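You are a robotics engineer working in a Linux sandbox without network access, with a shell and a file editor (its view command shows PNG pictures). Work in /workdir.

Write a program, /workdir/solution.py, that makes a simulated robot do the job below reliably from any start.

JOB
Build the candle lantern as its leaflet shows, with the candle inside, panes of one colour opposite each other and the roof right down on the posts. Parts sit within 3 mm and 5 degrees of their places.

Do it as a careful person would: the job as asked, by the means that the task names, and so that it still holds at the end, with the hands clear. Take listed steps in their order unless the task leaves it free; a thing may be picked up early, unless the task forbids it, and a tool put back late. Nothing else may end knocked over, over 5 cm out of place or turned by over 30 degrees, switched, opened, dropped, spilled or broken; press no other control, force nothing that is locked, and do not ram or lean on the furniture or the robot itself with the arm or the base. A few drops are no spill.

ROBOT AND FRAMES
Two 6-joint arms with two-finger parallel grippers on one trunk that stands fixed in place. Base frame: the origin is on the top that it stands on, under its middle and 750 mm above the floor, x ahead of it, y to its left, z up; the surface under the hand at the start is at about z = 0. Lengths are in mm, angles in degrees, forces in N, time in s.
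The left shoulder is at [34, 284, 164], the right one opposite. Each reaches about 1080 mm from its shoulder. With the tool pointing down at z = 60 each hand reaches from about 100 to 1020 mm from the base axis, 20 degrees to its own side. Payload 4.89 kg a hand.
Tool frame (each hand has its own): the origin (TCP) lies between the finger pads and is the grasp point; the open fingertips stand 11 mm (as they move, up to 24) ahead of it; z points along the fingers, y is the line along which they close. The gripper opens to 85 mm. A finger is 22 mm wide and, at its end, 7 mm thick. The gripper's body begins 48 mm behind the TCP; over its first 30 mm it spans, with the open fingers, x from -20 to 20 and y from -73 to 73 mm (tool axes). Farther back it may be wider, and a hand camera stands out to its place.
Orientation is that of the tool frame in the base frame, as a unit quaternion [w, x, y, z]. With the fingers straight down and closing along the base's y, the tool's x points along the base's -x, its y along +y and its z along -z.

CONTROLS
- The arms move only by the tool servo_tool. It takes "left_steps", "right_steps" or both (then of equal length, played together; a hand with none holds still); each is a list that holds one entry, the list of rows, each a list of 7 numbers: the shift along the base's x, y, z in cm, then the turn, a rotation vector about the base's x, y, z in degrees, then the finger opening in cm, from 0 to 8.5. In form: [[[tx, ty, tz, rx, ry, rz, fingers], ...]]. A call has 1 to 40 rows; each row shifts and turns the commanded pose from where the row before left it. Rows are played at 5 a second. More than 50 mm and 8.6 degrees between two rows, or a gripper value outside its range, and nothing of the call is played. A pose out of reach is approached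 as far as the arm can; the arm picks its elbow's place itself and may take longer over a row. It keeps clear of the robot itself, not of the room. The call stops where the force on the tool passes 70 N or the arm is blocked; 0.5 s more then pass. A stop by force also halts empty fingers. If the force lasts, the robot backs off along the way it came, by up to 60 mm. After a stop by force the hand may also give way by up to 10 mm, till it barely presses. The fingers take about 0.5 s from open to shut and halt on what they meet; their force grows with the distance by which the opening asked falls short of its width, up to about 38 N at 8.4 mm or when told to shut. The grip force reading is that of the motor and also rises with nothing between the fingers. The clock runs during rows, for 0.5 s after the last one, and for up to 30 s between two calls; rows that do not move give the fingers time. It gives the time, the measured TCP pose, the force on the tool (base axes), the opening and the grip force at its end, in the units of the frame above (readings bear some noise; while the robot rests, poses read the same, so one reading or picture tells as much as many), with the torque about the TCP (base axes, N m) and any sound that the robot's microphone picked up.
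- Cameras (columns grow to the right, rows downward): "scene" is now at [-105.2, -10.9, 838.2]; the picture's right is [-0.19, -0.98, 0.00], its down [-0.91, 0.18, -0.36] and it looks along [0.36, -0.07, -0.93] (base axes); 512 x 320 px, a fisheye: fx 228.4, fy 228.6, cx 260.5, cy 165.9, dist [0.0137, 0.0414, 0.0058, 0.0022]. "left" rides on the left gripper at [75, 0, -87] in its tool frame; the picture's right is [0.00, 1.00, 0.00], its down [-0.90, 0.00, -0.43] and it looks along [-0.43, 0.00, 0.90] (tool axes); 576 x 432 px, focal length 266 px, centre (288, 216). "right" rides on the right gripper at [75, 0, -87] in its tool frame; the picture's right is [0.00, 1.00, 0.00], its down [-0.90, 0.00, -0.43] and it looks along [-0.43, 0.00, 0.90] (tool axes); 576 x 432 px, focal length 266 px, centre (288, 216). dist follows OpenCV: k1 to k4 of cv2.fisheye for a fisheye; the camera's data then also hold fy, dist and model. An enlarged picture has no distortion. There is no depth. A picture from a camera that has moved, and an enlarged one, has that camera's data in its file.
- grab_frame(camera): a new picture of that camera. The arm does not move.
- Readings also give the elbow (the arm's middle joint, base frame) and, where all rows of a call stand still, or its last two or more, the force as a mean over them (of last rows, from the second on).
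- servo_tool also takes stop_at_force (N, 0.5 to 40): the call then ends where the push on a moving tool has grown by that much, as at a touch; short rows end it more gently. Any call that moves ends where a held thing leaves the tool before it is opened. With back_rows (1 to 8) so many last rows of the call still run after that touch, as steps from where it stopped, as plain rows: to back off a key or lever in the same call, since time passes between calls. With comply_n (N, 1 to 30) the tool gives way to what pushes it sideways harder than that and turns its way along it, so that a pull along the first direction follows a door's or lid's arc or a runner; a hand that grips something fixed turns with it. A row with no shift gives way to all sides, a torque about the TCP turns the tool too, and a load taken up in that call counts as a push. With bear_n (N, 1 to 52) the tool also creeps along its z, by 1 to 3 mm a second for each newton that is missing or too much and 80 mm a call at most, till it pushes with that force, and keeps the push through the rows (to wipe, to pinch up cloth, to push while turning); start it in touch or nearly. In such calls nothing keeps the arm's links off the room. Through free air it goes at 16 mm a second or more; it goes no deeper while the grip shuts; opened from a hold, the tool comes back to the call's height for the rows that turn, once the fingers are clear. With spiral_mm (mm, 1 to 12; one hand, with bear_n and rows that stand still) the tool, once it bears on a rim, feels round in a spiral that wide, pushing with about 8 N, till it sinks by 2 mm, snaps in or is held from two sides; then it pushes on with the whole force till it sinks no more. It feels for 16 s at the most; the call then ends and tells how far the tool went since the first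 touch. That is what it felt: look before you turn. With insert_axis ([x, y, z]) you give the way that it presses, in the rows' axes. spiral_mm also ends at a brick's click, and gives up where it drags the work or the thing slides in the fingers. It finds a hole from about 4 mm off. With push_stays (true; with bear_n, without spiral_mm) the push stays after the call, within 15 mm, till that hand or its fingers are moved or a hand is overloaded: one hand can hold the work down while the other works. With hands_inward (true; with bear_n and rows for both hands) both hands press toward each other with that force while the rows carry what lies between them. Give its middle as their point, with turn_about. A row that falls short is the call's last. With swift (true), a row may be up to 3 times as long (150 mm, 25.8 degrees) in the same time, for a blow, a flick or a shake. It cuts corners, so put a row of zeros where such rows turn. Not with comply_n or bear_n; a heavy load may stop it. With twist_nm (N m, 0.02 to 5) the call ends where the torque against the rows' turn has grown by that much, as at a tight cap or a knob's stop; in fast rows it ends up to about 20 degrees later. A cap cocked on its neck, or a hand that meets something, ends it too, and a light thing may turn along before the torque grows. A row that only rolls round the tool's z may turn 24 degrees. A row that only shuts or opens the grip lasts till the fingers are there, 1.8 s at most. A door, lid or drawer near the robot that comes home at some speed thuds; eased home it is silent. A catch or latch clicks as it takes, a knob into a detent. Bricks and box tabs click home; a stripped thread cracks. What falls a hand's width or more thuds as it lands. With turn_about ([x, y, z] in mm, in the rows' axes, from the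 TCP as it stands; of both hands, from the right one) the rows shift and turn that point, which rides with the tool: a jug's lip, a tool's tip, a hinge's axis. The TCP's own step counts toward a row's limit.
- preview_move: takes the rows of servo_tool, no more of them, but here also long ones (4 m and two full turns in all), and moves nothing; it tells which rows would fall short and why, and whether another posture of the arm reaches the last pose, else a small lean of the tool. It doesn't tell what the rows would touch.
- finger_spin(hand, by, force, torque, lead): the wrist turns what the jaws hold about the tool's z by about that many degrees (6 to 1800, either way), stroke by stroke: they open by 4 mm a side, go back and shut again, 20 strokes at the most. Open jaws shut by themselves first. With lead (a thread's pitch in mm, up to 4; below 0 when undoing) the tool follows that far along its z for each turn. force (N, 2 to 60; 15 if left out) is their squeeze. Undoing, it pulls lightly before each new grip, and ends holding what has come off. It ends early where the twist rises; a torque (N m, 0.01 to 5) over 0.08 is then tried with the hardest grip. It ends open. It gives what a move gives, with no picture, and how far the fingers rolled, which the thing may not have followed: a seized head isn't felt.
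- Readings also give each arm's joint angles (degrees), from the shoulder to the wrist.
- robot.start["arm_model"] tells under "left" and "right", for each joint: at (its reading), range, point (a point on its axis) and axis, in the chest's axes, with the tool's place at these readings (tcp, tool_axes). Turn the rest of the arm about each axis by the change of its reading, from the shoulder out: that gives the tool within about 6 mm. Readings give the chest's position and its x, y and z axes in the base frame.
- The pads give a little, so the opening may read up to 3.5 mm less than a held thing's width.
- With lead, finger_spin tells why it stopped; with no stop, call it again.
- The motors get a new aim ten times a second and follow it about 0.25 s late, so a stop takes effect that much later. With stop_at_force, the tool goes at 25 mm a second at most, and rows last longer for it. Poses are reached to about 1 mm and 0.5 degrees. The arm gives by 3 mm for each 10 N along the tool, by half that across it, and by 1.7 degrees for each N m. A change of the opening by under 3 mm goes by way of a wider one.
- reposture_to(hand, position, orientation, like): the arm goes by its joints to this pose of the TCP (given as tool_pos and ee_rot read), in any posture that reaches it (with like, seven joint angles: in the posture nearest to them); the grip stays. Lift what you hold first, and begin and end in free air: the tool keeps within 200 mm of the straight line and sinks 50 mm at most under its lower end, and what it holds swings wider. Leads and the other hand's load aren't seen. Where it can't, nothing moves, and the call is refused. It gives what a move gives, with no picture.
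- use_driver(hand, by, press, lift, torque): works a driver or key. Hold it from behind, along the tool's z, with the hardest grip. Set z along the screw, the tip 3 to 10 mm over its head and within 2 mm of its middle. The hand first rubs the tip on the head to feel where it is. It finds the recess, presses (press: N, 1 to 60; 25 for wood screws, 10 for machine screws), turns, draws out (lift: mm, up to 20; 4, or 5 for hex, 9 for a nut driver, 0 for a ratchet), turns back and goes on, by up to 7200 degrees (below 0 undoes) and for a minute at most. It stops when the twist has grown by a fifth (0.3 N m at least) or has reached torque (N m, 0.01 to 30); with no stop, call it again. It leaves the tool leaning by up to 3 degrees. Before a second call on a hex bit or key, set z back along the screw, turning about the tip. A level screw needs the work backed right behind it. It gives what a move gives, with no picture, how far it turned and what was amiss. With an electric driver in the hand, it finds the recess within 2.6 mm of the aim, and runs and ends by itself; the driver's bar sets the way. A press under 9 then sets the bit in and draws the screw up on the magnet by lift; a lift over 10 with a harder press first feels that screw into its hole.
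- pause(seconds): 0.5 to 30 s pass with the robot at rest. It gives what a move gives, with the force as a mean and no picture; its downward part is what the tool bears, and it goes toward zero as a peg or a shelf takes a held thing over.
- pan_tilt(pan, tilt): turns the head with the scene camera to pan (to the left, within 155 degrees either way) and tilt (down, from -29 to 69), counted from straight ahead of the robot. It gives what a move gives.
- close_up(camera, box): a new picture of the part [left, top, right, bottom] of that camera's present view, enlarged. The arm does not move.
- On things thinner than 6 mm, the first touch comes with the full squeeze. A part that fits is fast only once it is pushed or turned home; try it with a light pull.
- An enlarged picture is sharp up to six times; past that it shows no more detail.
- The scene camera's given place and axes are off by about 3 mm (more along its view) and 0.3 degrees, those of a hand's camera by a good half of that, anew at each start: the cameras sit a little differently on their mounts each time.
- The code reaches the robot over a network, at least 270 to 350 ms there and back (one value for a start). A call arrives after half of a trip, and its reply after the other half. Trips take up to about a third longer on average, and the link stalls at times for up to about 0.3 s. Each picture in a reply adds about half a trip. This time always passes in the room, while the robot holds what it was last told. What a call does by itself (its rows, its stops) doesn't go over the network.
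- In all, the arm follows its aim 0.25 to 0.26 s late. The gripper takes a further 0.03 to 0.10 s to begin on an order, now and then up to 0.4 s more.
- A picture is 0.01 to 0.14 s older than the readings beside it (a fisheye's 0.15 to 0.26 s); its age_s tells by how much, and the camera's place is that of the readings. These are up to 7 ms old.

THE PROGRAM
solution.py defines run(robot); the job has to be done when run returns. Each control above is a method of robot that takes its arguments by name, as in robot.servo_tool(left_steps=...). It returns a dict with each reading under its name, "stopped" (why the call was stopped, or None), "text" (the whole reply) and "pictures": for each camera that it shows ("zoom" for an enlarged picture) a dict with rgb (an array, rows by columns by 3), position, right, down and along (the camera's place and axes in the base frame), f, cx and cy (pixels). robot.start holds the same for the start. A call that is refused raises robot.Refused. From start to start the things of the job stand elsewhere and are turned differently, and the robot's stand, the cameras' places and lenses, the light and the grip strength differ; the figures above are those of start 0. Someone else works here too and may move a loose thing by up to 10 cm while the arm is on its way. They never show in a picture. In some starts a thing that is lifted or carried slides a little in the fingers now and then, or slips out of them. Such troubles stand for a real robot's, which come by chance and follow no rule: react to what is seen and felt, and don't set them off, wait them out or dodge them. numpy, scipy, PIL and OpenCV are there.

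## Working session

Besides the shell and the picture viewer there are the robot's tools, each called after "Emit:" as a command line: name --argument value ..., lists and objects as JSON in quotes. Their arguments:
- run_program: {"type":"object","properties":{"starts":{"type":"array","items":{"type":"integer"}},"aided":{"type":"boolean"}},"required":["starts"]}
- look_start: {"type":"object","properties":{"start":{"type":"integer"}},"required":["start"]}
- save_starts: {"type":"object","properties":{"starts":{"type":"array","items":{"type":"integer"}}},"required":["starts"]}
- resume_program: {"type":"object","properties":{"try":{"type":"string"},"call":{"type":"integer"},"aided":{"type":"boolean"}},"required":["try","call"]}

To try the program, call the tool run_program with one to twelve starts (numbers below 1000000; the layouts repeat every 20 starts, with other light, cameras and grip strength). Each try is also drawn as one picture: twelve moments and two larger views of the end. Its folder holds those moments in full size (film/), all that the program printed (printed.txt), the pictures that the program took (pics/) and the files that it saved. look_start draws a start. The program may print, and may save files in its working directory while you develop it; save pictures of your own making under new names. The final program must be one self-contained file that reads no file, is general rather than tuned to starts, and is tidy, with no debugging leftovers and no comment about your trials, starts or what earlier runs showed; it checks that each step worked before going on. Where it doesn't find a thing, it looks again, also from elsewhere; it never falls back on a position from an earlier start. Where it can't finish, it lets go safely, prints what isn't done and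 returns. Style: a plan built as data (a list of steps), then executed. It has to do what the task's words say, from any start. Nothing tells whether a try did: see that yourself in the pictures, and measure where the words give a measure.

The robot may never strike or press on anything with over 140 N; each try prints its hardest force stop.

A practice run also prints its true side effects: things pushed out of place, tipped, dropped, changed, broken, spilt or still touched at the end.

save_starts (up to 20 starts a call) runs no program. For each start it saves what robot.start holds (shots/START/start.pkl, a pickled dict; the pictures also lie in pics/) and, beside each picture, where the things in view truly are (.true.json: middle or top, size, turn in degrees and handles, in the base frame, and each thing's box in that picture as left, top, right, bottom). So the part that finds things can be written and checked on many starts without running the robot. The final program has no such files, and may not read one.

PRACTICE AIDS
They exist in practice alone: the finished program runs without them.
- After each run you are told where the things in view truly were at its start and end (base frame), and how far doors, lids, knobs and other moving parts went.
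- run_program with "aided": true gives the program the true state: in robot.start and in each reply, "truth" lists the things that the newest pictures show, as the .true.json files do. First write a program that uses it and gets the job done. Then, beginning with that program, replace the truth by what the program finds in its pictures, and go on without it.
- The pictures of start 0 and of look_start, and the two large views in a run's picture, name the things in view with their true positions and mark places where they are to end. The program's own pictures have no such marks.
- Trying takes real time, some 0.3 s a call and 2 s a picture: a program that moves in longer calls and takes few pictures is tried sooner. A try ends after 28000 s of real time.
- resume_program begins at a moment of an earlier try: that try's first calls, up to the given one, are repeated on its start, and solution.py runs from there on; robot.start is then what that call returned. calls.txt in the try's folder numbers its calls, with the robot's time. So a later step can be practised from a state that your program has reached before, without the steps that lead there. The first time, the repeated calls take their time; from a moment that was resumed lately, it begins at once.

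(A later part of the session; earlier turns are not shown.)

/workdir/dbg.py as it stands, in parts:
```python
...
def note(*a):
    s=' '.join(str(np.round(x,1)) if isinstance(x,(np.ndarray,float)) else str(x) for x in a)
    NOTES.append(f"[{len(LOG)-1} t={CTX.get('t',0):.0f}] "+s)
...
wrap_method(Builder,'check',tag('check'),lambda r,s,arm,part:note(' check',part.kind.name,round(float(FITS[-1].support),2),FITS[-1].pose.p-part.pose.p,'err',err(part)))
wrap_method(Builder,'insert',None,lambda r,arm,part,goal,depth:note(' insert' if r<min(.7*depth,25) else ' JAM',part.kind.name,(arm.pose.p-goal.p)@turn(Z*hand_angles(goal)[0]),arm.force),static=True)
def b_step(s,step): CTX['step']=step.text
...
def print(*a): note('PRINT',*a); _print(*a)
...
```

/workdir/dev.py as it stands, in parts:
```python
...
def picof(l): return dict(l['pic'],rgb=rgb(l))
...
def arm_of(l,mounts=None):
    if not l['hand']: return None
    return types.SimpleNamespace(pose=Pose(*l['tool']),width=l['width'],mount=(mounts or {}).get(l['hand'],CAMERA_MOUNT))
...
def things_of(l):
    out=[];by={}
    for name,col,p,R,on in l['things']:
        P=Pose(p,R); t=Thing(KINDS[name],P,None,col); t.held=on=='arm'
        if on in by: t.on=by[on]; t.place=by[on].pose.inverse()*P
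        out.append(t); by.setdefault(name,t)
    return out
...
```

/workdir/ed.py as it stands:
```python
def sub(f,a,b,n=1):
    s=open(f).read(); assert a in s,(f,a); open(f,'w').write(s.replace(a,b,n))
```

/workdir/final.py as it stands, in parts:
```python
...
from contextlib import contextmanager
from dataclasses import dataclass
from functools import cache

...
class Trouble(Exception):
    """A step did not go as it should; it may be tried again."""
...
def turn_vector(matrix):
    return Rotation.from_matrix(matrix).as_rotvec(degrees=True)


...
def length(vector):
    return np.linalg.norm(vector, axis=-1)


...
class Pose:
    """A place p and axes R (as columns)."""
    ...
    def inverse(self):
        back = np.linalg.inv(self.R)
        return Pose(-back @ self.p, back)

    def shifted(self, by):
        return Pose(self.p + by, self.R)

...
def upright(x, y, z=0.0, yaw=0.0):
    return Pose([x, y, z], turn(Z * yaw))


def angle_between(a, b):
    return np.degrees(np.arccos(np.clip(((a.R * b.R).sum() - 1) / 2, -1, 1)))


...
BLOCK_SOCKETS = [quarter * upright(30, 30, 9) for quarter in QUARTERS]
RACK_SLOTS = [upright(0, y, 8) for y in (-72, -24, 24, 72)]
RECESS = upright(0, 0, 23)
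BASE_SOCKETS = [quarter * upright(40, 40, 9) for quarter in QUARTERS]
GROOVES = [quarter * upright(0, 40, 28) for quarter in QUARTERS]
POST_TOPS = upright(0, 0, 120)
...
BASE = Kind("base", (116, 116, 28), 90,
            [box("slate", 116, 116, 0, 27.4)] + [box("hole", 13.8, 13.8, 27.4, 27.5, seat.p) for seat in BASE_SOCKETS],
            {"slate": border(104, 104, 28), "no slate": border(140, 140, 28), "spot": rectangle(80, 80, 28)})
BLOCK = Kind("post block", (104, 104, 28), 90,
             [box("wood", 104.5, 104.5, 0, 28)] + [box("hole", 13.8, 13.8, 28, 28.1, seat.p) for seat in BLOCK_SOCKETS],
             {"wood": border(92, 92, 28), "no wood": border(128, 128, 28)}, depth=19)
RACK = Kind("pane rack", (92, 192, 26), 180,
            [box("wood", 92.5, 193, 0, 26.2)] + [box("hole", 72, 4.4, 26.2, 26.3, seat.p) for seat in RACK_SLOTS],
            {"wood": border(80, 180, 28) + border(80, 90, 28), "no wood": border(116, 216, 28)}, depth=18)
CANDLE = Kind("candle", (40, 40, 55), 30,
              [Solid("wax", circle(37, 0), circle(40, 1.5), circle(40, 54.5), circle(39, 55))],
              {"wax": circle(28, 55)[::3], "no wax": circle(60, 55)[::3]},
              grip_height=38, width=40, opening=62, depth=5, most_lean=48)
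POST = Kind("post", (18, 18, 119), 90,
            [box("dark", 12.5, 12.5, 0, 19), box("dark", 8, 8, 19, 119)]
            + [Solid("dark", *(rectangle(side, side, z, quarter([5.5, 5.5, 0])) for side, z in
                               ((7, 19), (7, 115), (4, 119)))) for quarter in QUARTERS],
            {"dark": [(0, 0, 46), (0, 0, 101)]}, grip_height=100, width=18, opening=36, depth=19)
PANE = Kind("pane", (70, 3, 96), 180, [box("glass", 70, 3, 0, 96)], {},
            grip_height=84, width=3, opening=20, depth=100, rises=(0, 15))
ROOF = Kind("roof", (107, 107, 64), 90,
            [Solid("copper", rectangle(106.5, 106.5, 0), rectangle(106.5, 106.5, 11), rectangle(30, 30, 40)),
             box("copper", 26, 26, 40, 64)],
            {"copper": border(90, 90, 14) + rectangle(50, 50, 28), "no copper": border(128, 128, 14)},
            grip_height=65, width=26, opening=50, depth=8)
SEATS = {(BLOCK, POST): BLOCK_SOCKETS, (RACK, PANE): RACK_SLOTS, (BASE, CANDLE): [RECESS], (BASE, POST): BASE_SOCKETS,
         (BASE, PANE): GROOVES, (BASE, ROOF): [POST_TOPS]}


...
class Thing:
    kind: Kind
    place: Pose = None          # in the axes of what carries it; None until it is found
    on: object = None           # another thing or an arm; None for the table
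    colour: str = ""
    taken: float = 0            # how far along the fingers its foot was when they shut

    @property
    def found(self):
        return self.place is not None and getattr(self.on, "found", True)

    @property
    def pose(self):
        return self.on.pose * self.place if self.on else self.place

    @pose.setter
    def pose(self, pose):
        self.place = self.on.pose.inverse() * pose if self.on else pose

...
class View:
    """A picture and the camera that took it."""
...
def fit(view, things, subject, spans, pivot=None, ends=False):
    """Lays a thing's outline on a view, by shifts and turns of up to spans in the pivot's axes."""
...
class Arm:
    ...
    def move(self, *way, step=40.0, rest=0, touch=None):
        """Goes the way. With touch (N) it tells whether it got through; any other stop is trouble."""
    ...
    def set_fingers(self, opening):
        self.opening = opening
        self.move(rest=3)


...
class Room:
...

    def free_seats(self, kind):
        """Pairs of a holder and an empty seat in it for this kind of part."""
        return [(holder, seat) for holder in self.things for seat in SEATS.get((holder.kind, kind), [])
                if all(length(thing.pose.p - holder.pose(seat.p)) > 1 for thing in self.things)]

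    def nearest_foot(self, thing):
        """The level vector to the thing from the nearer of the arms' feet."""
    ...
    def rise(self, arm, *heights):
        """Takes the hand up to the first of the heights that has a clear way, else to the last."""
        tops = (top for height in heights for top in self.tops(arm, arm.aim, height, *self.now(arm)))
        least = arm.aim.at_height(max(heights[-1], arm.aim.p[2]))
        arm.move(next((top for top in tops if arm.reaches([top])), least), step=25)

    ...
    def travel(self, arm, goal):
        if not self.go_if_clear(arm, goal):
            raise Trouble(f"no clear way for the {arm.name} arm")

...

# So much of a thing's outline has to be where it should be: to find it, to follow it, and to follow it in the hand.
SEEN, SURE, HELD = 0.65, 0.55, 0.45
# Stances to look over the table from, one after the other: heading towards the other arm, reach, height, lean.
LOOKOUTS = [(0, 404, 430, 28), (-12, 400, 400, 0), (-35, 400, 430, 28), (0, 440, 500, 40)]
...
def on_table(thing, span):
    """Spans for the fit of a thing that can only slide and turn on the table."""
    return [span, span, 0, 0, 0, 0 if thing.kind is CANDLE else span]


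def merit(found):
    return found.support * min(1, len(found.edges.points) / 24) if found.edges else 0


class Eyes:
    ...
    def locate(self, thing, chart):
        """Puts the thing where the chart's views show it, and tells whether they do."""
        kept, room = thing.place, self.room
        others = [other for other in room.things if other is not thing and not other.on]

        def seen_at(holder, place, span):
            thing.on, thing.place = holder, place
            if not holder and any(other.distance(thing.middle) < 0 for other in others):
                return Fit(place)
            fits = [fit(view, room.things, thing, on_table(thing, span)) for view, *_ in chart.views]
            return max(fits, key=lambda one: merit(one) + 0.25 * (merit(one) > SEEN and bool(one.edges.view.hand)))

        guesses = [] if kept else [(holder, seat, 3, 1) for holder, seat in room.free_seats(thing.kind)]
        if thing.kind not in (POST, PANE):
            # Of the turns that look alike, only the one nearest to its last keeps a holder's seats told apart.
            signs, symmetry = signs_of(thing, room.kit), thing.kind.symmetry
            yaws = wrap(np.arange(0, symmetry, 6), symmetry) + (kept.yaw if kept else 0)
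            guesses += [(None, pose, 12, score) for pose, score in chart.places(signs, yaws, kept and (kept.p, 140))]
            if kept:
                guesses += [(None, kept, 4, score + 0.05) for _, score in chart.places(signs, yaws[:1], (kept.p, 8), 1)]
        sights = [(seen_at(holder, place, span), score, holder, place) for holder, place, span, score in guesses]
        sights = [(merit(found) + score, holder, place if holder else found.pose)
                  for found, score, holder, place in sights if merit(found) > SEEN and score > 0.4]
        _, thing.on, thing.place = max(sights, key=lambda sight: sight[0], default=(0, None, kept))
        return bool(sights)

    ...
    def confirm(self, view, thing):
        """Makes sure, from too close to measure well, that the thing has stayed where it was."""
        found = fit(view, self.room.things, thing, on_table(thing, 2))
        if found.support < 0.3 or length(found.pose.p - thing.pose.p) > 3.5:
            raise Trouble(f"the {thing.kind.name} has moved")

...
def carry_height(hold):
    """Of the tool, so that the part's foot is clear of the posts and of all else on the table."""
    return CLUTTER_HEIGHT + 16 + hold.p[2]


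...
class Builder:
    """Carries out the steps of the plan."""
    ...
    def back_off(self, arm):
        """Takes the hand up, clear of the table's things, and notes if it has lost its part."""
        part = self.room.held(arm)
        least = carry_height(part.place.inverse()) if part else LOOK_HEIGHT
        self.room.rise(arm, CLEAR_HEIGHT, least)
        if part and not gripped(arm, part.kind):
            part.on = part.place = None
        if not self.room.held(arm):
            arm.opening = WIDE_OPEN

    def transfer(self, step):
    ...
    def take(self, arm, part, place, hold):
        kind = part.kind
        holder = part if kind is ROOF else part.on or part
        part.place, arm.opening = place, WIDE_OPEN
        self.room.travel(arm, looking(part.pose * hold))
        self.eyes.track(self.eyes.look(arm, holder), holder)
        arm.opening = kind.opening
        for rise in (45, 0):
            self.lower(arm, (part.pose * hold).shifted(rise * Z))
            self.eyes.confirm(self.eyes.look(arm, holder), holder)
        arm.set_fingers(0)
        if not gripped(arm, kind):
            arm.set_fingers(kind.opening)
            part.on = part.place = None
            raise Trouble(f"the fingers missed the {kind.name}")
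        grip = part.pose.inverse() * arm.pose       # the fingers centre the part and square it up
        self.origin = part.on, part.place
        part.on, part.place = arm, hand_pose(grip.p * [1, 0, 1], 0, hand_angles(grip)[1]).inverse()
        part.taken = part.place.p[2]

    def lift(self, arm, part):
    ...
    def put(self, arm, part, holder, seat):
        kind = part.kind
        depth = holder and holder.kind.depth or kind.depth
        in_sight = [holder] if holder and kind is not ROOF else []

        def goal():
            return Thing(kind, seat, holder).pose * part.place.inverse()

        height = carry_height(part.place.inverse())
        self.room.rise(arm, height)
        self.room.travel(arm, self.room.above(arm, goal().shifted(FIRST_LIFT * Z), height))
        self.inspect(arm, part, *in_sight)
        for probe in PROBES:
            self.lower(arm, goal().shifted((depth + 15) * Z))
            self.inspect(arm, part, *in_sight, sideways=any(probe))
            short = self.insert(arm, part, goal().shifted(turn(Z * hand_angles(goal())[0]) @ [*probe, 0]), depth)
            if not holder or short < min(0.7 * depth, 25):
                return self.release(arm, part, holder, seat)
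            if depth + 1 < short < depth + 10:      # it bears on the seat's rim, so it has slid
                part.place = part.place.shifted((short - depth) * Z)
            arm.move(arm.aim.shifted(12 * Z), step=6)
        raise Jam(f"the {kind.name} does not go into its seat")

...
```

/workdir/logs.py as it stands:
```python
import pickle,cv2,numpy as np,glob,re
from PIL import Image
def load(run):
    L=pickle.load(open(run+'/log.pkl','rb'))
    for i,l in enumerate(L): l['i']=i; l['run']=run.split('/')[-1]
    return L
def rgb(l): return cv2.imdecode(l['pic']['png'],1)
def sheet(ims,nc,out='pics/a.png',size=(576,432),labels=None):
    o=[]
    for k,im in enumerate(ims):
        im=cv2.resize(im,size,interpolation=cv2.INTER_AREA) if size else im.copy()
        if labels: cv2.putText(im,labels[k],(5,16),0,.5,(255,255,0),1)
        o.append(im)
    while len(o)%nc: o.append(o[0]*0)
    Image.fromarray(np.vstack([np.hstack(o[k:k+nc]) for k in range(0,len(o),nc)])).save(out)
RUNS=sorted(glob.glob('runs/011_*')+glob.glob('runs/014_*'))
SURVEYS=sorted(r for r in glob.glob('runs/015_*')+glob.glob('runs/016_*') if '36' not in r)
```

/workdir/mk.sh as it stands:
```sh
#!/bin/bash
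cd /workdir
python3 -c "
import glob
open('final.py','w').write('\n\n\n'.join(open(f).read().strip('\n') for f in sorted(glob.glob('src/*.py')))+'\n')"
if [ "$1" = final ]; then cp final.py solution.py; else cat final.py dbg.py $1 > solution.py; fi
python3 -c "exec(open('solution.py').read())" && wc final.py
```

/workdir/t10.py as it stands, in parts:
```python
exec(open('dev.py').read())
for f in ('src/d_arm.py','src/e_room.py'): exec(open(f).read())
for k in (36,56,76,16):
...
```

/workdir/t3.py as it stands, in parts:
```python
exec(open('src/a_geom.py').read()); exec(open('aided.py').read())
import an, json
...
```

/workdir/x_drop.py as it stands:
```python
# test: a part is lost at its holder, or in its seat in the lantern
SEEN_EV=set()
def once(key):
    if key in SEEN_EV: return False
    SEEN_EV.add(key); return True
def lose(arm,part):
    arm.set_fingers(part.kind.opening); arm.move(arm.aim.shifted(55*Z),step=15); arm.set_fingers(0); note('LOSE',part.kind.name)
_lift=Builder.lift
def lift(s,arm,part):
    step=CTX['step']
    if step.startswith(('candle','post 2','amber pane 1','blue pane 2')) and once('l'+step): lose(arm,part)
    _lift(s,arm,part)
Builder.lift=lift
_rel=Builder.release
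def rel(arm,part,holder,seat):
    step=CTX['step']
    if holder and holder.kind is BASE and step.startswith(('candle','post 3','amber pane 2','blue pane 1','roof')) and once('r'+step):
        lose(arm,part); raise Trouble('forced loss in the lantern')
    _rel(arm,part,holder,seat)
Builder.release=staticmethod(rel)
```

```bash
cd /workdir; cat > /tmp/e.py <<'E'
from ed import sub
sub('src/a_geom.py','from dataclasses import dataclass\n','from dataclasses import dataclass, field\n')
sub('src/b_kit.py','''SEATS = {(BLOCK, POST): BLOCK_SOCKETS, (RACK, PANE): RACK_SLOTS, (BASE, CANDLE): [RECESS], (BASE, POST): BASE_SOCKETS,
         (BASE, PANE): GROOVES, (BASE, ROOF): [POST_TOPS]}
''','')
sub('src/b_kit.py','''    taken: float = 0            # how far along the fingers its foot was when they shut
''','''    taken: float = 0            # how far along the fingers its foot was when they shut
    chances: dict = field(default_factory=dict)     # that it is in this holder and seat, should it get lost
''')
sub('src/e_room.py','''    def free_seats(self, kind):
        """Pairs of a holder and an empty seat in it for this kind of part."""
        return [(holder, seat) for holder in self.things for seat in SEATS.get((holder.kind, kind), [])
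                if all(length(thing.pose.p - holder.pose(seat.p)) > 1 for thing in self.things)]

''','')
sub('src/g_eyes.py','''# So much of a thing's outline has to be where it should be: to find it, to follow it, and to follow it in the hand.
SEEN, SURE, HELD = 0.65, 0.55, 0.45
''','''# So much of a thing's outline has to be where it should be: to find it, to follow it, to follow it in the hand,
# and to feel for a lost pane, which shows little from afar.
SEEN, SURE, HELD, GLIMPSED = 0.65, 0.55, 0.45, 0.35
''')
sub('src/g_eyes.py','''        guesses = [] if kept else [(holder, seat, 3, 1) for holder, seat in room.free_seats(thing.kind)]
''','''        guesses = [(holder, seat, 5, chance) for (holder, seat), chance in thing.chances.items() if holder and not kept]
''')
sub('src/g_eyes.py','''        sights = [(merit(found) + score, holder, place if holder else found.pose)
                  for found, score, holder, place in sights if merit(found) > SEEN and score > 0.4]
''','''        sights = [(merit(found) + score, holder, place if holder else found.pose) for found, score, holder, place in sights
                  if merit(found) > (GLIMPSED if thing.kind is PANE else SEEN) and score > 0.4]
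''')
sub('src/h_work.py','''        kind = part.kind
        holder = part if kind is ROOF else part.on or part
''','''        kind, source = part.kind, (part.on, part.place)
        holder = part if kind is ROOF else part.on or part
''')
sub('src/h_work.py','''            part.on = part.place = None
            raise Trouble(f"the fingers missed the {kind.name}")
''','''            part.on = part.place = None
            part.chances[source] = part.chances.get(source, 1) - 0.5
            raise Trouble(f"the fingers missed the {kind.name}")
''')
sub('src/h_work.py','''        part.taken = part.place.p[2]
''','''        part.taken, part.chances = part.place.p[2], {source: 1}
''')
sub('src/h_work.py','''        self.room.rise(arm, height)
''','''        self.room.rise(arm, height)
        part.chances[holder, seat] = 1
''')
E
PYTHONPATH=. python3 /tmp/e.py; ./mk.sh x_drop.py; awk 'length>120' final.py; sed -n '/def locate/,/return bool/p' src/g_eyes.py
```

```text
 1387  8536 69453 final.py
        sights = [(merit(found) + score, holder, place if holder else found.pose) for found, score, holder, place in sights
    def locate(self, thing, chart):
        """Puts the thing where the chart's views show it, and tells whether they do."""
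        kept, room = thing.place, self.room
        others = [other for other in room.things if other is not thing and not other.on]

        def seen_at(holder, place, span):
            thing.on, thing.place = holder, place
            if not holder and any(other.distance(thing.middle) < 0 for other in others):
                return Fit(place)
            fits = [fit(view, room.things, thing, on_table(thing, span)) for view, *_ in chart.views]
            return max(fits, key=lambda one: merit(one) + 0.25 * (merit(one) > SEEN and bool(one.edges.view.hand)))

        guesses = [(holder, seat, 5, chance) for (holder, seat), chance in thing.chances.items() if holder and not kept]
        if thing.kind not in (POST, PANE):
            # Of the turns that look alike, only the one nearest to its last keeps a holder's seats told apart.
            signs, symmetry = signs_of(thing, room.kit), thing.kind.symmetry
            yaws = wrap(np.arange(0, symmetry, 6), symmetry) + (kept.yaw if kept else 0)
            guesses += [(None, pose, 12, score) for pose, score in chart.places(signs, yaws, kept and (kept.p, 140))]
            if kept:
                guesses += [(None, kept, 4, score + 0.05) for _, score in chart.places(signs, yaws[:1], (kept.p, 8), 1)]
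        sights = [(seen_at(holder, place, span), score, holder, place) for holder, place, span, score in guesses]
        sights = [(merit(found) + score, holder, place if holder else found.pose) for found, score, holder, place in sights
                  if merit(found) > (GLIMPSED if thing.kind is PANE else SEEN) and score > 0.4]
        _, thing.on, thing.place = max(sights, key=lambda sight: sight[0], default=(0, None, kept))
        return bool(sights)
```

```bash
cd /workdir; cat > /tmp/e.py <<'E'
from ed import sub
sub('src/g_eyes.py','''        sights = [(merit(found) + score, holder, place if holder else found.pose) for found, score, holder, place in sights
                  if merit(found) > (GLIMPSED if thing.kind is PANE else SEEN) and score > 0.4]
''','''        least = GLIMPSED if thing.kind is PANE else SEEN
        sights = [(merit(found) + score, holder, place if holder else found.pose)
                  for found, score, holder, place in sights if merit(found) > least and score > 0.4]
''')
E
PYTHONPATH=. python3 /tmp/e.py; ./mk.sh x_drop.py; awk 'length>120' final.py
```

```text
 1388  8539 69473 final.py
```

Emit:
run_program --starts '[254,245,249,257]' --aided true

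```text
start 254: the program ran to its end; ended at 1407 s after 925 calls; force stops 0; side effects: none; picture: runs/040_start254/film.png
truly, at the start (base frame, mm): lantern base middle [394.0, -44.0, 14.0], turned 171.0 degrees; lantern post middle [451.0, 122.0, 69.0], turned -93.0 degrees; lantern post middle [455.0, 182.0, 69.0], turned -93.0 degrees; lantern post middle [395.0, 185.0, 69.0], turned -93.0 degrees; lantern post middle [392.0, 125.0, 69.0], turned -93.0 degrees; lantern pane middle [236.0, -220.0, 56.0], turned -87.0 degrees; lantern pane middle [284.0, -217.0, 56.0], turned -87.0 degrees; lantern pane middle [380.0, -213.0, 56.0], turned -87.0 degrees; lantern pane middle [332.0, -215.0, 56.0], turned -87.0 degrees; lantern candle middle [283.0, -120.0, 28.0], turned 62.0 degrees; lantern roof middle [207.0, 38.0, 32.0], turned 132.0 degrees; lantern leaflet middle [612.0, -38.0, 133.0], turned -89.0 degrees; post block middle [423.0, 154.0, 14.0], turned -93.0 degrees; pane block middle [308.0, -216.0, 13.0], turned -87.0 degrees; rod block middle [390.0, 445.0, 20.0], turned -90.0 degrees
truly, at the end (base frame, mm): lantern base middle [394.0, -44.0, 14.0], turned 171.0 degrees; lantern post middle [427.0, -89.0, 69.0], turned -99.0 degrees; lantern post middle [348.0, -77.0, 69.0], turned -99.0 degrees; lantern post middle [361.0, 2.0, 69.0], turned -98.0 degrees; lantern post middle [440.0, -10.0, 69.0], turned -99.0 degrees; lantern pane middle [401.0, -4.0, 76.0], turned -9.0 degrees; lantern pane middle [355.0, -38.0, 76.0], turned -100.0 degrees; lantern pane middle [387.0, -83.0, 76.0], turned 172.0 degrees; lantern candle middle [395.0, -43.0, 51.0], turned 53.0 degrees; lantern roof middle [389.0, -42.0, 156.0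], turned 84.0 degrees; wick rod middle [419.0, 416.0, 71.0], turned 90.0 degrees; wick rod middle [363.0, 418.0, 71.0], turned 90.0 degrees; wick rod middle [361.0, 472.0, 71.0], turned 90.0 degrees; post block middle [423.0, 153.0, 14.0], turned -94.0 degrees; rod block middle [390.0, 445.0, 20.0], turned -90.0 degrees; pane block middle [307.0, -216.0, 13.0], turned -87.0 degrees
candle into the round recess: the candle has left the fingers
candle into the round recess: forced loss in the lantern
post 2 into a corner socket: the post has left the fingers
post 3 into a corner socket: forced loss in the lantern
amber pane 1 between the posts: the pane has left the fingers
amber pane 2 between the posts: forced loss in the lantern
blue pane 1 between the posts: forced loss in the lantern
blue pane 2 between the posts: the pane has left the fingers
roof down on the posts: forced loss in the lantern
roof down on the posts: the roof is not right down
roof down on the posts: the roof is not where it was
roof down on the posts: the roof is not where it was
roof down on the posts: the roof is not where it was
roof down on the posts: the roof is not where it was
Giving up, as it failed 6 times. Not done: roof down on the posts

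start 245: the program ran to its end; ended at 1257 s after 801 calls; force stops 0; side effects: none; picture: runs/040_start245/film.png
truly, at the start (base frame, mm): lantern base middle [402.0, -76.0, 14.0], turned -9.0 degrees; lantern post middle [401.0, 164.0, 69.0], turned -127.0 degrees; lantern post middle [437.0, 212.0, 69.0], turned -127.0 degrees; lantern post middle [388.0, 248.0, 69.0], turned -127.0 degrees; lantern post middle [353.0, 200.0, 69.0], turned -127.0 degrees; lantern pane middle [273.0, -253.0, 56.0], turned -78.0 degrees; lantern pane middle [320.0, -243.0, 56.0], turned -78.0 degrees; lantern pane middle [414.0, -223.0, 56.0], turned -78.0 degrees; lantern pane middle [367.0, -233.0, 56.0], turned -78.0 degrees; lantern candle middle [166.0, -104.0, 28.0], turned -80.0 degrees; lantern roof middle [102.0, 112.0, 32.0], turned -1.0 degrees; post block middle [395.0, 206.0, 14.0], turned -127.0 degrees; wick rod middle [369.0, 416.0, 71.0], turned 90.0 degrees; lantern leaflet middle [587.0, -10.0, 133.0], turned -91.0 degrees; wick rod middle [313.0, 418.0, 71.0], turned 90.0 degrees; wick rod middle [367.0, 472.0, 71.0], turned 90.0 degrees
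truly, at the end (base frame, mm): lantern base middle [402.0, -76.0, 14.0], turned -9.0 degrees; lantern post middle [356.0, -109.0, 69.0], turned -100.0 degrees; lantern post middle [435.0, -122.0, 69.0], turned -99.0 degrees; lantern post middle [448.0, -43.0, 69.0], turned -99.0 degrees; lantern post middle [369.0, -30.0, 69.0], turned -99.0 degrees; lantern pane middle [396.0, -116.0, 76.0], turned -10.0 degrees; lantern pane middle [363.0, -70.0, 76.0], turned 81.0 degrees; lantern pane middle [409.0, -37.0, 76.0], turned -9.0 degrees; lantern candle middle [403.0, -76.0, 51.0], turned -79.0 degrees; lantern roof middle [402.0, -76.0, 152.0], turned -99.0 degrees; wick rod middle [369.0, 416.0, 71.0], turned 90.0 degrees; wick rod middle [313.0, 418.0, 71.0], turned 90.0 degrees; wick rod middle [367.0, 472.0, 71.0], turned 90.0 degrees; wick rod middle [311.0, 472.0, 71.0], turned 90.0 degrees; post block middle [395.0, 206.0, 14.0], turned -127.0 degrees; pane block middle [342.0, -238.0, 13.0], turned -78.0 degrees
candle into the round recess: the candle has left the fingers
candle into the round recess: forced loss in the lantern
post 2 into a corner socket: the post has left the fingers
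post 3 into a corner socket: forced loss in the lantern
amber pane 1 between the posts: the pane has left the fingers
amber pane 2 between the posts: forced loss in the lantern
blue pane 1 between the posts: forced loss in the lantern
blue pane 2 between the posts: the pane has left the fingers
roof down on the posts: forced loss in the lantern
The lantern is built.

start 249: the program ran to its end; ended at 1428 s after 919 calls; force stops 0; side effects: none; picture: runs/040_start249/film.png
truly, at the start (base frame, mm): lantern base middle [412.0, -20.0, 14.0], turned 141.0 degrees; lantern post middle [433.0, 210.0, 69.0], turned -84.0 degrees; lantern post middle [427.0, 270.0, 69.0], turned -84.0 degrees; lantern post middle [368.0, 264.0, 69.0], turned -84.0 degrees; lantern post middle [374.0, 204.0, 69.0], turned -84.0 degrees; lantern pane middle [298.0, -194.0, 56.0], turned -109.0 degrees; lantern pane middle [343.0, -210.0, 56.0], turned -109.0 degrees; lantern pane middle [434.0, -242.0, 56.0], turned -109.0 degrees; lantern pane middle [388.0, -226.0, 56.0], turned -109.0 degrees; lantern candle middle [195.0, -4.0, 28.0], turned 58.0 degrees; lantern roof middle [210.0, 226.0, 32.0], turned -60.0 degrees; wick rod middle [419.0, 416.0, 71.0], turned 90.0 degrees; lantern leaflet middle [623.0, 13.0, 133.0], turned -85.0 degrees; wick rod middle [363.0, 418.0, 71.0], turned 90.0 degrees; wick rod middle [417.0, 472.0, 71.0], turned 90.0 degrees; post block middle [400.0, 237.0, 14.0], turned -84.0 degrees
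truly, at the end (base frame, mm): lantern base middle [412.0, -20.0, 14.0], turned 141.0 degrees; lantern post middle [468.0, -14.0, 69.0], turned -129.0 degrees; lantern post middle [418.0, -76.0, 69.0], turned -130.0 degrees; lantern post middle [406.0, 36.0, 69.0], turned -129.0 degrees; lantern post middle [356.0, -26.0, 69.0], turned -129.0 degrees; lantern pane middle [387.0, -51.0, 76.0], turned 142.0 degrees; lantern pane middle [380.0, 5.0, 76.0], turned -129.0 degrees; lantern pane middle [437.0, 11.0, 76.0], turned 141.0 degrees; lantern pane middle [443.0, -45.0, 76.0], turned -129.0 degrees; lantern candle middle [412.0, -20.0, 51.0], turned 75.0 degrees; lantern roof middle [412.0, -20.0, 152.0], turned -130.0 degrees; wick rod middle [419.0, 416.0, 71.0], turned 90.0 degrees; wick rod middle [363.0, 418.0, 71.0], turned 90.0 degrees; wick rod middle [417.0, 472.0, 71.0], turned 90.0 degrees; wick rod middle [361.0, 472.0, 71.0], turned 90.0 degrees; post block middle [400.0, 237.0, 14.0], turned -84.0 degrees
candle into the round recess: the candle has left the fingers
candle into the round recess: the candle has moved
candle into the round recess: forced loss in the lantern
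post 2 into a corner socket: the post has left the fingers
post 3 into a corner socket: forced loss in the lantern
amber pane 1 between the posts: the pane has left the fingers
amber pane 2 between the posts: forced loss in the lantern
amber pane 2 between the posts: the fingers missed the pane
amber pane 2 between the posts: the fingers missed the pane
blue pane 1 between the posts: the pane slid in the fingers
blue pane 1 between the posts: forced loss in the lantern
blue pane 2 between the posts: the pane has left the fingers
roof down on the posts: forced loss in the lantern
The lantern is built.

start 257: the program ran to its end; ended at 1193 s after 789 calls; force stops 0; side effects: none; picture: runs/040_start257/film.png
truly, at the start (base frame, mm): lantern base middle [426.0, -249.0, 14.0], turned -86.0 degrees; lantern post middle [444.0, -57.0, 69.0], turned -69.0 degrees; lantern post middle [423.0, -1.0, 69.0], turned -69.0 degrees; lantern post middle [366.0, -22.0, 69.0], turned -69.0 degrees; lantern post middle [387.0, -78.0, 69.0], turned -69.0 degrees; lantern pane middle [374.0, -466.0, 56.0], turned -108.0 degrees; lantern pane middle [329.0, -452.0, 56.0], turned -108.0 degrees; lantern candle middle [264.0, -285.0, 28.0], turned -141.0 degrees; lantern roof middle [109.0, -153.0, 32.0], turned -57.0 degrees; post block middle [405.0, -39.0, 14.0], turned -69.0 degrees; wick rod middle [419.0, 216.0, 71.0], turned 90.0 degrees; wick rod middle [363.0, 218.0, 71.0], turned 90.0 degrees; lantern leaflet middle [631.0, -220.0, 133.0], turned -92.0 degrees; wick rod middle [361.0, 272.0, 71.0], turned 90.0 degrees; wick rod middle [417.0, 272.0, 71.0], turned 90.0 degrees; pane block middle [306.0, -444.0, 13.0], turned -108.0 degrees
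truly, at the end (base frame, mm): lantern base middle [427.0, -249.0, 14.0], turned -86.0 degrees; lantern post middle [384.0, -212.0, 69.0], turned -86.0 degrees; lantern post middle [390.0, -291.0, 69.0], turned -86.0 degrees; lantern pane middle [387.0, -251.0, 76.0], turned 94.0 degrees; lantern roof middle [425.0, -248.0, 152.0], turned -86.0 degrees; wick rod middle [417.0, 272.0, 71.0], turned 90.0 degrees; wick rod middle [419.0, 216.0, 71.0], turned 90.0 degrees; wick rod middle [361.0, 272.0, 71.0], turned 90.0 degrees; wick rod middle [363.0, 218.0, 71.0], turned 90.0 degrees; lantern leaflet middle [631.0, -220.0, 133.0], turned -92.0 degrees; rod block middle [390.0, 245.0, 20.0], turned -90.0 degrees; taper rack leaflet middle [639.0, 470.0, 133.0], turned -90.0 degrees; rack base middle [390.0, 470.0, 59.0], turned -90.0 degrees; pane block middle [306.0, -444.0, 13.0], turned -108.0 degrees
candle into the round recess: the candle has left the fingers
candle into the round recess: forced loss in the lantern
post 2 into a corner socket: the post has left the fingers
post 3 into a corner socket: forced loss in the lantern
amber pane 1 between the posts: the pane has left the fingers
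amber pane 2 between the posts: forced loss in the lantern
blue pane 1 between the posts: forced loss in the lantern
blue pane 2 between the posts: the pane has left the fingers
roof down on the posts: forced loss in the lantern
The lantern is built.
```

```bash
cd /workdir; n=$(grep -n "TAKE roof" runs/040_start254/notes.txt | head -1 | cut -d: -f1); sed -n "$((n-3)),\$p" runs/040_start254/notes.txt | grep -v "REFUSED" | cut -c1-200; for r in 040_start245 040_start249 040_start257 039_start245 036_start219 036_start224 036_start236; do echo $r; grep "insert roof\|JAM roof\|check roof" runs/$r/notes.txt | cut -c1-150; done
```

```text
[132 t=1150]  insert pane [ 1.   0.2 -0.3] [ 0.7  1.  -0.1]
[133 t=1157]  track check base [0.7, 0.7] 344 moved 0.3 err [0.1 0.1 0. ] yaw -0.2 tilt 0
[133 t=1157]  check pane 1.0 [ 0.6  1.3 -2.3] err [ 0.5 -1.3  0. ] yaw -0.2 tilt 0
[133 t=1157] TAKE roof right [207.6  35.7] [43. -0.  0.] h 65.0
[134 t=1162]  track take roof [0.84, 0.84] 212 moved 2.1 err [-0.3 -0.2  0. ] yaw 0.5 tilt 0
[135 t=1172]  confirm roof 0.8 1.0
[136 t=1178]  confirm roof 0.6 1.3
[137 t=1182]  slideL roof lean 0 true [-0.3 -0.3  0.2] tilt 0 fit [-1.5 -1.5] 0.8 used 0.0 w 26.0
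[138 t=1189]  slide roof lean 0 true [-0.4  0.2 -0.1] tilt 0 fit [-1.5 -1.2] 0.8 used 0.0 w 26.0
[139 t=1196]  slide roof lean 0 true [-0.5 -0.3 -0.4] tilt 0 fit [-1.5 -1.2] 0.8 used 0.0 w 26.0
[139 t=1206]  insert roof [ 0.1 -0.6  0.3] [0.2 0.3 0.2]
[139 t=1211] LOSE roof
[139 t=1211] PRINT roof down on the posts: forced loss in the lantern
[145 t=1232] survey [-540.  736.] [('base', [388.0, -45.0], -5), ('lock', [424.0, 152.0], -3), ('rack', [309.0, -221.0], -86)] ['a', 'b', 'b', 'a']
[145 t=1232] TAKE roof right [388.4 -45.1] [-5. -0.  0.] h 65.0
[146 t=1246]  track take roof [0.41, 0.99] 203 moved 6.8 err [ 0.2 -0.5  0. ] yaw 0.1 tilt 0
[147 t=1253]  confirm roof 1.0 0.3
[148 t=1261]  confirm roof 0.8 0.7
[149 t=1265]  slideL roof lean 0 true [0.8 0.1 0.3] tilt 0 fit [-0.7 -1.4] 0.8 used 0.0 w 25.8
[150 t=1270]  slide roof lean 0 true [ 0.4 -0.1 -0.4] tilt 0 fit [-0.7 -1.3] 0.8 used 0.0 w 25.8
[151 t=1277]  slide roof lean 0 true [0.4 0.1 0.2] tilt 0 fit [-0.7 -1.3] 0.8 used 0.0 w 25.8
[151 t=1287]  JAM roof [0.9 0.2 7. ] [ 0.6 -0.7  1.4]
[152 t=1294]  slide roof lean 0 true [ 0.1 -0.  -0.4] tilt 1 fit [-0.9 -0. ] 0.7 used 0.0 w 25.8
[152 t=1304]  insert roof [0.8 0.9 5.5] [-0.1  1.1  0.8]
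[153 t=1311] PRINT roof down on the posts: the roof is not right down
[156 t=1322] survey [-540.  736.] [('base', [396.0, -47.0], -9), ('lock', [424.0, 151.0], -3), ('rack', [307.0, -218.0], -87)] ['a', 'b', 'b', 'a']
[156 t=1322] TAKE roof right [395.7 -46.8] [-9. -0.  0.] h 65.0
[157 t=1333]  track take roof [0.45, 0.51] 220 moved 0.0 err [ 7.3 -3.7 -4. ] yaw -2.8 tilt 5
[157 t=1333] PRINT roof down on the posts: the roof is not where it was
[160 t=1344] survey [-540.  736.] [('base', [396.0, -47.0], -9), ('lock', [424.0, 151.0], -3), ('rack', [306.0, -218.0], -87)] ['a', 'b', 'b', 'a']
[160 t=1344] TAKE roof right [395.8 -47.1] [-9. -0.  0.] h 65.0
[161 t=1354]  track take roof [0.3, 0.51] 222 moved 0.0 err [ 7.5 -4.  -4. ] yaw -2.9 tilt 5
[161 t=1354] PRINT roof down on the posts: the roof is not where it was
[164 t=1365] survey [-540.  736.] [('base', [396.0, -46.0], -9), ('lock', [424.0, 152.0], -3), ('rack', [306.0, -217.0], -87)] ['a', 'b', 'b', 'a']
[164 t=1365] TAKE roof right [395.6 -46.2] [-9. -0.  0.] h 65.0
[165 t=1374]  track take roof [0.44, 0.51] 219 moved 0.0 err [ 7.2 -3.2 -4. ] yaw -2.8 tilt 5
[165 t=1374] PRINT roof down on the posts: the roof is not where it was
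[168 t=1385] survey [-540.  736.] [('base', [396.0, -46.0], -9), ('lock', [424.0, 152.0], -3), ('rack', [307.0, -217.0], -87)] ['a', 'b', 'b', 'a']
[168 t=1385] TAKE roof right [395.6 -46.1] [-9. -0.  0.] h 65.0
[169 t=1394]  track take roof [0.44, 0.5] 219 moved 0.0 err [ 7.2 -3.1 -4. ] yaw -2.7 tilt 5
[169 t=1394] PRINT roof down on the posts: the roof is not where it was
[169 t=1394] PRINT Giving up, as it failed 6 times. Not done: roof down on the posts
[169 t=1407] cpu 131.4
040_start245
[137 t=1161]  insert roof [0.4 0.1 0.1] [-0.5 -0.5  0.5]
[149 t=1237]  insert roof [ 0.3  0.1 -0.1] [-0.1  0.3 -0.2]
[150 t=1244]  check roof 0.8 [0.4 0.1 0.8] err [-0.4 -0.8  0. ] yaw 0.3 tilt 0
040_start249
[167 t=1332]  insert roof [0.  0.4 1.1] [ 0.7 -0.2  1.6]
[179 t=1409]  insert roof [ 0.5 -0.3 -0.1] [-0.3 -0.1  0.7]
[180 t=1416]  check roof 0.8 [-0.1  1.6 -0.1] err [ 0.6 -1.   0. ] yaw -0.5 tilt 0
040_start257
[137 t=1095]  insert roof [ 0.2 -0.4  0. ] [ 0.1 -0.1  0.7]
[149 t=1175]  insert roof [ 0.8 -0.3  0. ] [-0.3  0.4  1.5]
[150 t=1182]  check roof 1.0 [ 1.5 -0.5  0.2] err [-0.7  0.4  0. ] yaw -0.3 tilt 0
039_start245
[146 t=1199]  insert roof [-0.1  0.7 -0.1] [ 0.5 -0.1  0.2]
[158 t=1274]  insert roof [-0.1  0.5 -0.2] [-1.1 -0.1 -0.1]
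[159 t=1281]  check roof 0.9 [0.2 0.6 0.4] err [ 0.4 -0.8  0. ] yaw -0.9 tilt 0
036_start219
[77 t=694]  insert roof [0.6 0.1 0.1] [0.1 0.5 0.2]
[78 t=709]  insert roof [ 0.7 -0.9 -0.1] [-0.2  0.  -0.3]
[80 t=737]  insert roof [0.8 0.1 0.1] [ 0.2 -0.1  2.3]
[92 t=843]  insert roof [ 0.  -1.5 -2.3] [ 0.2 -0.2 -0.6]
[93 t=850]  check roof 1.0 [-0.4 -1.  -0.6] err [ 1.6  1.4 -0. ] yaw 0.3 tilt 0
[104 t=944]  insert roof [0.5 0.7 0.1] [ 0.2 -0.6 -0.5]
[105 t=951]  check roof 1.0 [-0.9 -0.3  0.2] err [ 1.7  1.2 -0. ] yaw 0.0 tilt 0
036_start224
[77 t=676]  insert roof [0.3 0.9 0. ] [ 0.1 -0.3  1.2]
[78 t=690]  insert roof [-0.   1.1  0.1] [0.4 0.2 0.5]
[80 t=718]  insert roof [-0.4  0.8  1.3] [0.4 1.1 0.4]
[92 t=823]  insert roof [-0.4  0.9  0. ] [-0.2 -0.3  0.3]
[93 t=830]  check roof 1.0 [-0.2  0.4 -1.2] err [ 0.8 -1.4  0. ] yaw -0.3 tilt 0
[104 t=918]  insert roof [-0.1  0.5 -2. ] [0.6 0.6 0.2]
[105 t=925]  check roof 1.0 [ 0.4  0.9 -0.8] err [ 0.2 -1.9  0. ] yaw -0.4 tilt 0
036_start236
[80 t=679]  insert roof [ 0.5  0.4 -0.3] [-0.1  0.6 -0.1]
[81 t=696]  insert roof [ 0.1 -0.3 -0.1] [0.2 0.9 0.5]
[83 t=724]  insert roof [ 1.1 -0.  -0.1] [-0.1 -0.1  0.2]
[95 t=821]  insert roof [ 0.1  0.1 -0.1] [ 0.5 -0.3  0.5]
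[96 t=828]  check roof 1.0 [ 0.6  0.2 -0.1] err [-0.9  0.6 -0. ] yaw 0.3 tilt 0
[107 t=916]  insert roof [ 0.2 -0.4  2.8] [-1.2 -1.2  0.8]
[108 t=923]  check roof 0.6 [-3.5  0.6 -2. ] err [ 4.6 -0.8 -0. ] yaw 1.8 tilt 0
```

```bash
cd /workdir; cat runs/0{23,24,25,26,29,34,35,36,37,38,39,40}_*/notes.txt | python3 -c "
import sys,re,numpy as np,collections
I=collections.defaultdict(list);C=collections.defaultdict(list);J=collections.defaultdict(list)
for l in sys.stdin:
    m=re.search(r'  (insert|JAM) (\w+) \[([^\]]*)\]',l)
    if m: (I if m[1]=='insert' else J)[m[2]].append(float(m[3].split()[2]))
    m=re.search(r'  check (\w+) (\S+) \[([^\]]*)\]',l)
    if m: C[m[1]].append([float(m[2])]+[float(x) for x in m[3].split()])
for k in I:
    v=np.sort(I[k]); c=np.array(C[k]); print(k,len(v),'short top',v[-8:],'jam low',np.sort(J[k])[:6]); print('    check dz top',np.sort(c[:,3])[-8:],'support low',np.sort(c[:,0])[:6],'xy top',np.sort(np.hypot(c[:,1],c[:,2]))[-5:].round(1))
"
cat > t47.py <<'E'
from dev import *
L=load('runs/040_start254')
for i in (153,157,161,165):
    l=L[i]; T=things_of(l); roof=[t for t in T if t.kind is ROOF][0]; v=View(picof(l),arm_of(l,{l['hand']:Pose(*l['mount'])}))
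    u=[t for t in l['truth'] if t['name']=='lantern roof'][0]
    for sp in ([2,2,8,0,0,0],[11,11,0,0,0,11],[11,11,4,0,0,11],[11,11,4,4,4,11]):
        t0=time.time(); f=fit(v,T,roof,sp); print(i,l['tag'],sp,round(f.support,2),np.round(f.pose(32*Z)-u['centre'],1),np.round(f.pose.p[2]-120,1),np.round(turn_vector(f.pose.R@roof.pose.R.T),1),round(time.time()-t0,1))
E
python3 t47.py
```

```text
candle 94 short top [0.4 0.4 0.4 0.5 0.7 1.3 1.9 2.6] jam low []
    check dz top [2.5 2.5 2.6 2.7 3.  3.1 3.2 3.2] support low [0.9 0.9 0.9 0.9 1.  1. ] xy top [1.  1.  1.1 1.2 1.2]
post 334 short top [1.6 1.7 2.  2.1 2.3 2.4 2.5 2.8] jam low [16.6 17.  17.7 18.2 18.6 18.8]
    check dz top [1.8 1.9 1.9 1.9 1.9 1.9 2.2 2.2] support low [0.7 0.7 0.7 0.8 0.8 0.8] xy top [3.1 3.1 3.6 3.6 4.6]
pane 332 short top [0.6 0.6 1.8 1.9 3.4 3.5 5.2 5.2] jam low [13.8 15.4 15.9 16.  16.2 16.5]
    check dz top [6.4 6.5 6.7 6.9 7.  8.6 9.  9.6] support low [0.8 0.8 0.8 0.8 0.8 0.8] xy top [5.3 5.3 5.3 5.3 5.5]
roof 100 short top [0.3 0.7 0.9 0.9 1.1 1.3 2.8 5.5] jam low [ 7.  20.4 20.4 20.5 20.6 20.6]
    check dz top [0.6 0.6 0.6 0.8 0.9 0.9 1.1 1.2] support low [0.6 0.8 0.8 0.8 0.8 0.8] xy top [2.1 2.2 2.5 2.9 3.6]
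153 check [2, 2, 8, 0, 0, 0] 0.76 [ 1.5 -0.6  3.8] 7.8 [0. 0. 0.] 0.1
153 check [11, 11, 0, 0, 0, 11] 0.51 [ 2.1 -1.4 -4. ] 0.0 [ 0.   0.  -0.7] 0.2
153 check [11, 11, 4, 0, 0, 11] 0.77 [1.6 0.  3.6] 7.6 [ 0.   0.  -0.4] 0.4
153 check [11, 11, 4, 4, 4, 11] 0.99 [-0.4  0.3  1. ] 5.1 [-0.8 -4.1 -0.3] 2.6
157 take [2, 2, 8, 0, 0, 0] 0.14 [ 6.8 -3.6 -7. ] -3.0 [0. 0. 0.] 0.1
157 take [11, 11, 0, 0, 0, 11] 0.51 [ 2.2 -1.4 -4. ] 0.0 [0.  0.  2.6] 0.2
157 take [11, 11, 4, 0, 0, 11] 0.76 [1.8 0.1 3.9] 7.9 [0. 0. 3.] 0.3
157 take [11, 11, 4, 4, 4, 11] 0.99 [-0.3  0.4  1.3] 5.4 [-1.  -4.2  3.1] 2.4
161 take [2, 2, 8, 0, 0, 0] 0.14 [ 6.7 -3.8 -7. ] -3.0 [0. 0. 0.] 0.1
161 take [11, 11, 0, 0, 0, 11] 0.51 [ 1.8 -1.5 -4. ] 0.0 [0.  0.  2.7] 0.2
161 take [11, 11, 4, 0, 0, 11] 0.72 [ 1.5 -0.1  4. ] 8.0 [0.  0.  3.2] 0.3
161 take [11, 11, 4, 4, 4, 11] 0.99 [-0.8  0.5  1.4] 5.5 [-1.2 -4.6  3.1] 1.9
165 take [2, 2, 8, 0, 0, 0] 0.17 [ 6.2 -2.6 -3. ] 1.0 [0. 0. 0.] 0.1
165 take [11, 11, 0, 0, 0, 11] 0.51 [ 1.8 -1.5 -4. ] 0.0 [0.  0.  2.7] 0.1
165 take [11, 11, 4, 0, 0, 11] 0.75 [ 1.4 -0.1  3.8] 7.8 [0.  0.  3.1] 0.3
165 take [11, 11, 4, 4, 4, 11] 0.99 [-0.7  0.4  1.2] 5.3 [-1.  -4.3  3.1] 2.2
```

```bash
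cd /workdir; cat > /tmp/e.py <<'E'
from ed import sub
sub('src/g_eyes.py','''    """Spans for the fit of a thing that can only slide and turn on the table."""
    return [span, span, 0, 0, 0, 0 if thing.kind is CANDLE else span]
''','''    """Spans for the fit of a thing that can only slide and turn where it stands; a roof may sit high on the posts."""
    return [span, span, 4 if thing.kind is ROOF and thing.on else 0, 0, 0, 0 if thing.kind is CANDLE else span]
''')
sub('src/g_eyes.py','''        return bool(sights)
''','''        if kept and length(thing.place.p - kept.p) < 10 and angle_between(thing.place, kept) < 7:
            thing.place = kept      # from afar this is no move, and it may have been measured from close by
        return bool(sights)
''')
sub('src/g_eyes.py','''length(found.pose.p - thing.pose.p) > 3.5:''','''length((found.pose.p - thing.pose.p)[:2]) > 3.5:''')
sub('src/h_work.py','''short < min(0.7 * depth, 25)''','''short < np.clip(0.55 * depth, 3.5, 25)''')
E
PYTHONPATH=. python3 /tmp/e.py
sed -i "s/r<min(.7\*depth,25)/r<np.clip(.55*depth,3.5,25)/" dbg.py
cat > x_cock.py <<'E'
# test: the roof is lost on the lantern, first well off its place, then in it
CNT={'n':0}
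_put=Builder.put
def put(s,arm,part,holder,seat):
    if part.kind is ROOF and holder and CNT['n']<2:
        off=[(5,3,4),(0,0,0)][CNT['n']]; CNT['n']+=1
        goal=Thing(ROOF,seat*upright(off[0],off[1],0,off[2]),holder).pose*part.place.inverse()
        s.room.rise(arm,carry_height(part.place.inverse())); part.chances[holder,seat]=1
        s.room.travel(arm,goal.shifted(36*Z)); arm.move(goal.shifted(-3*Z),step=2,touch=4)
        arm.set_fingers(ROOF.opening); arm.move(arm.aim.shifted(55*Z),step=15); arm.set_fingers(0); note('LOSE roof',off)
        raise Trouble('forced loss')
    _put(s,arm,part,holder,seat)
Builder.put=put
E
./mk.sh x_cock.py; awk 'length>120' final.py
```

```text
 1390  8588 69775 final.py
```

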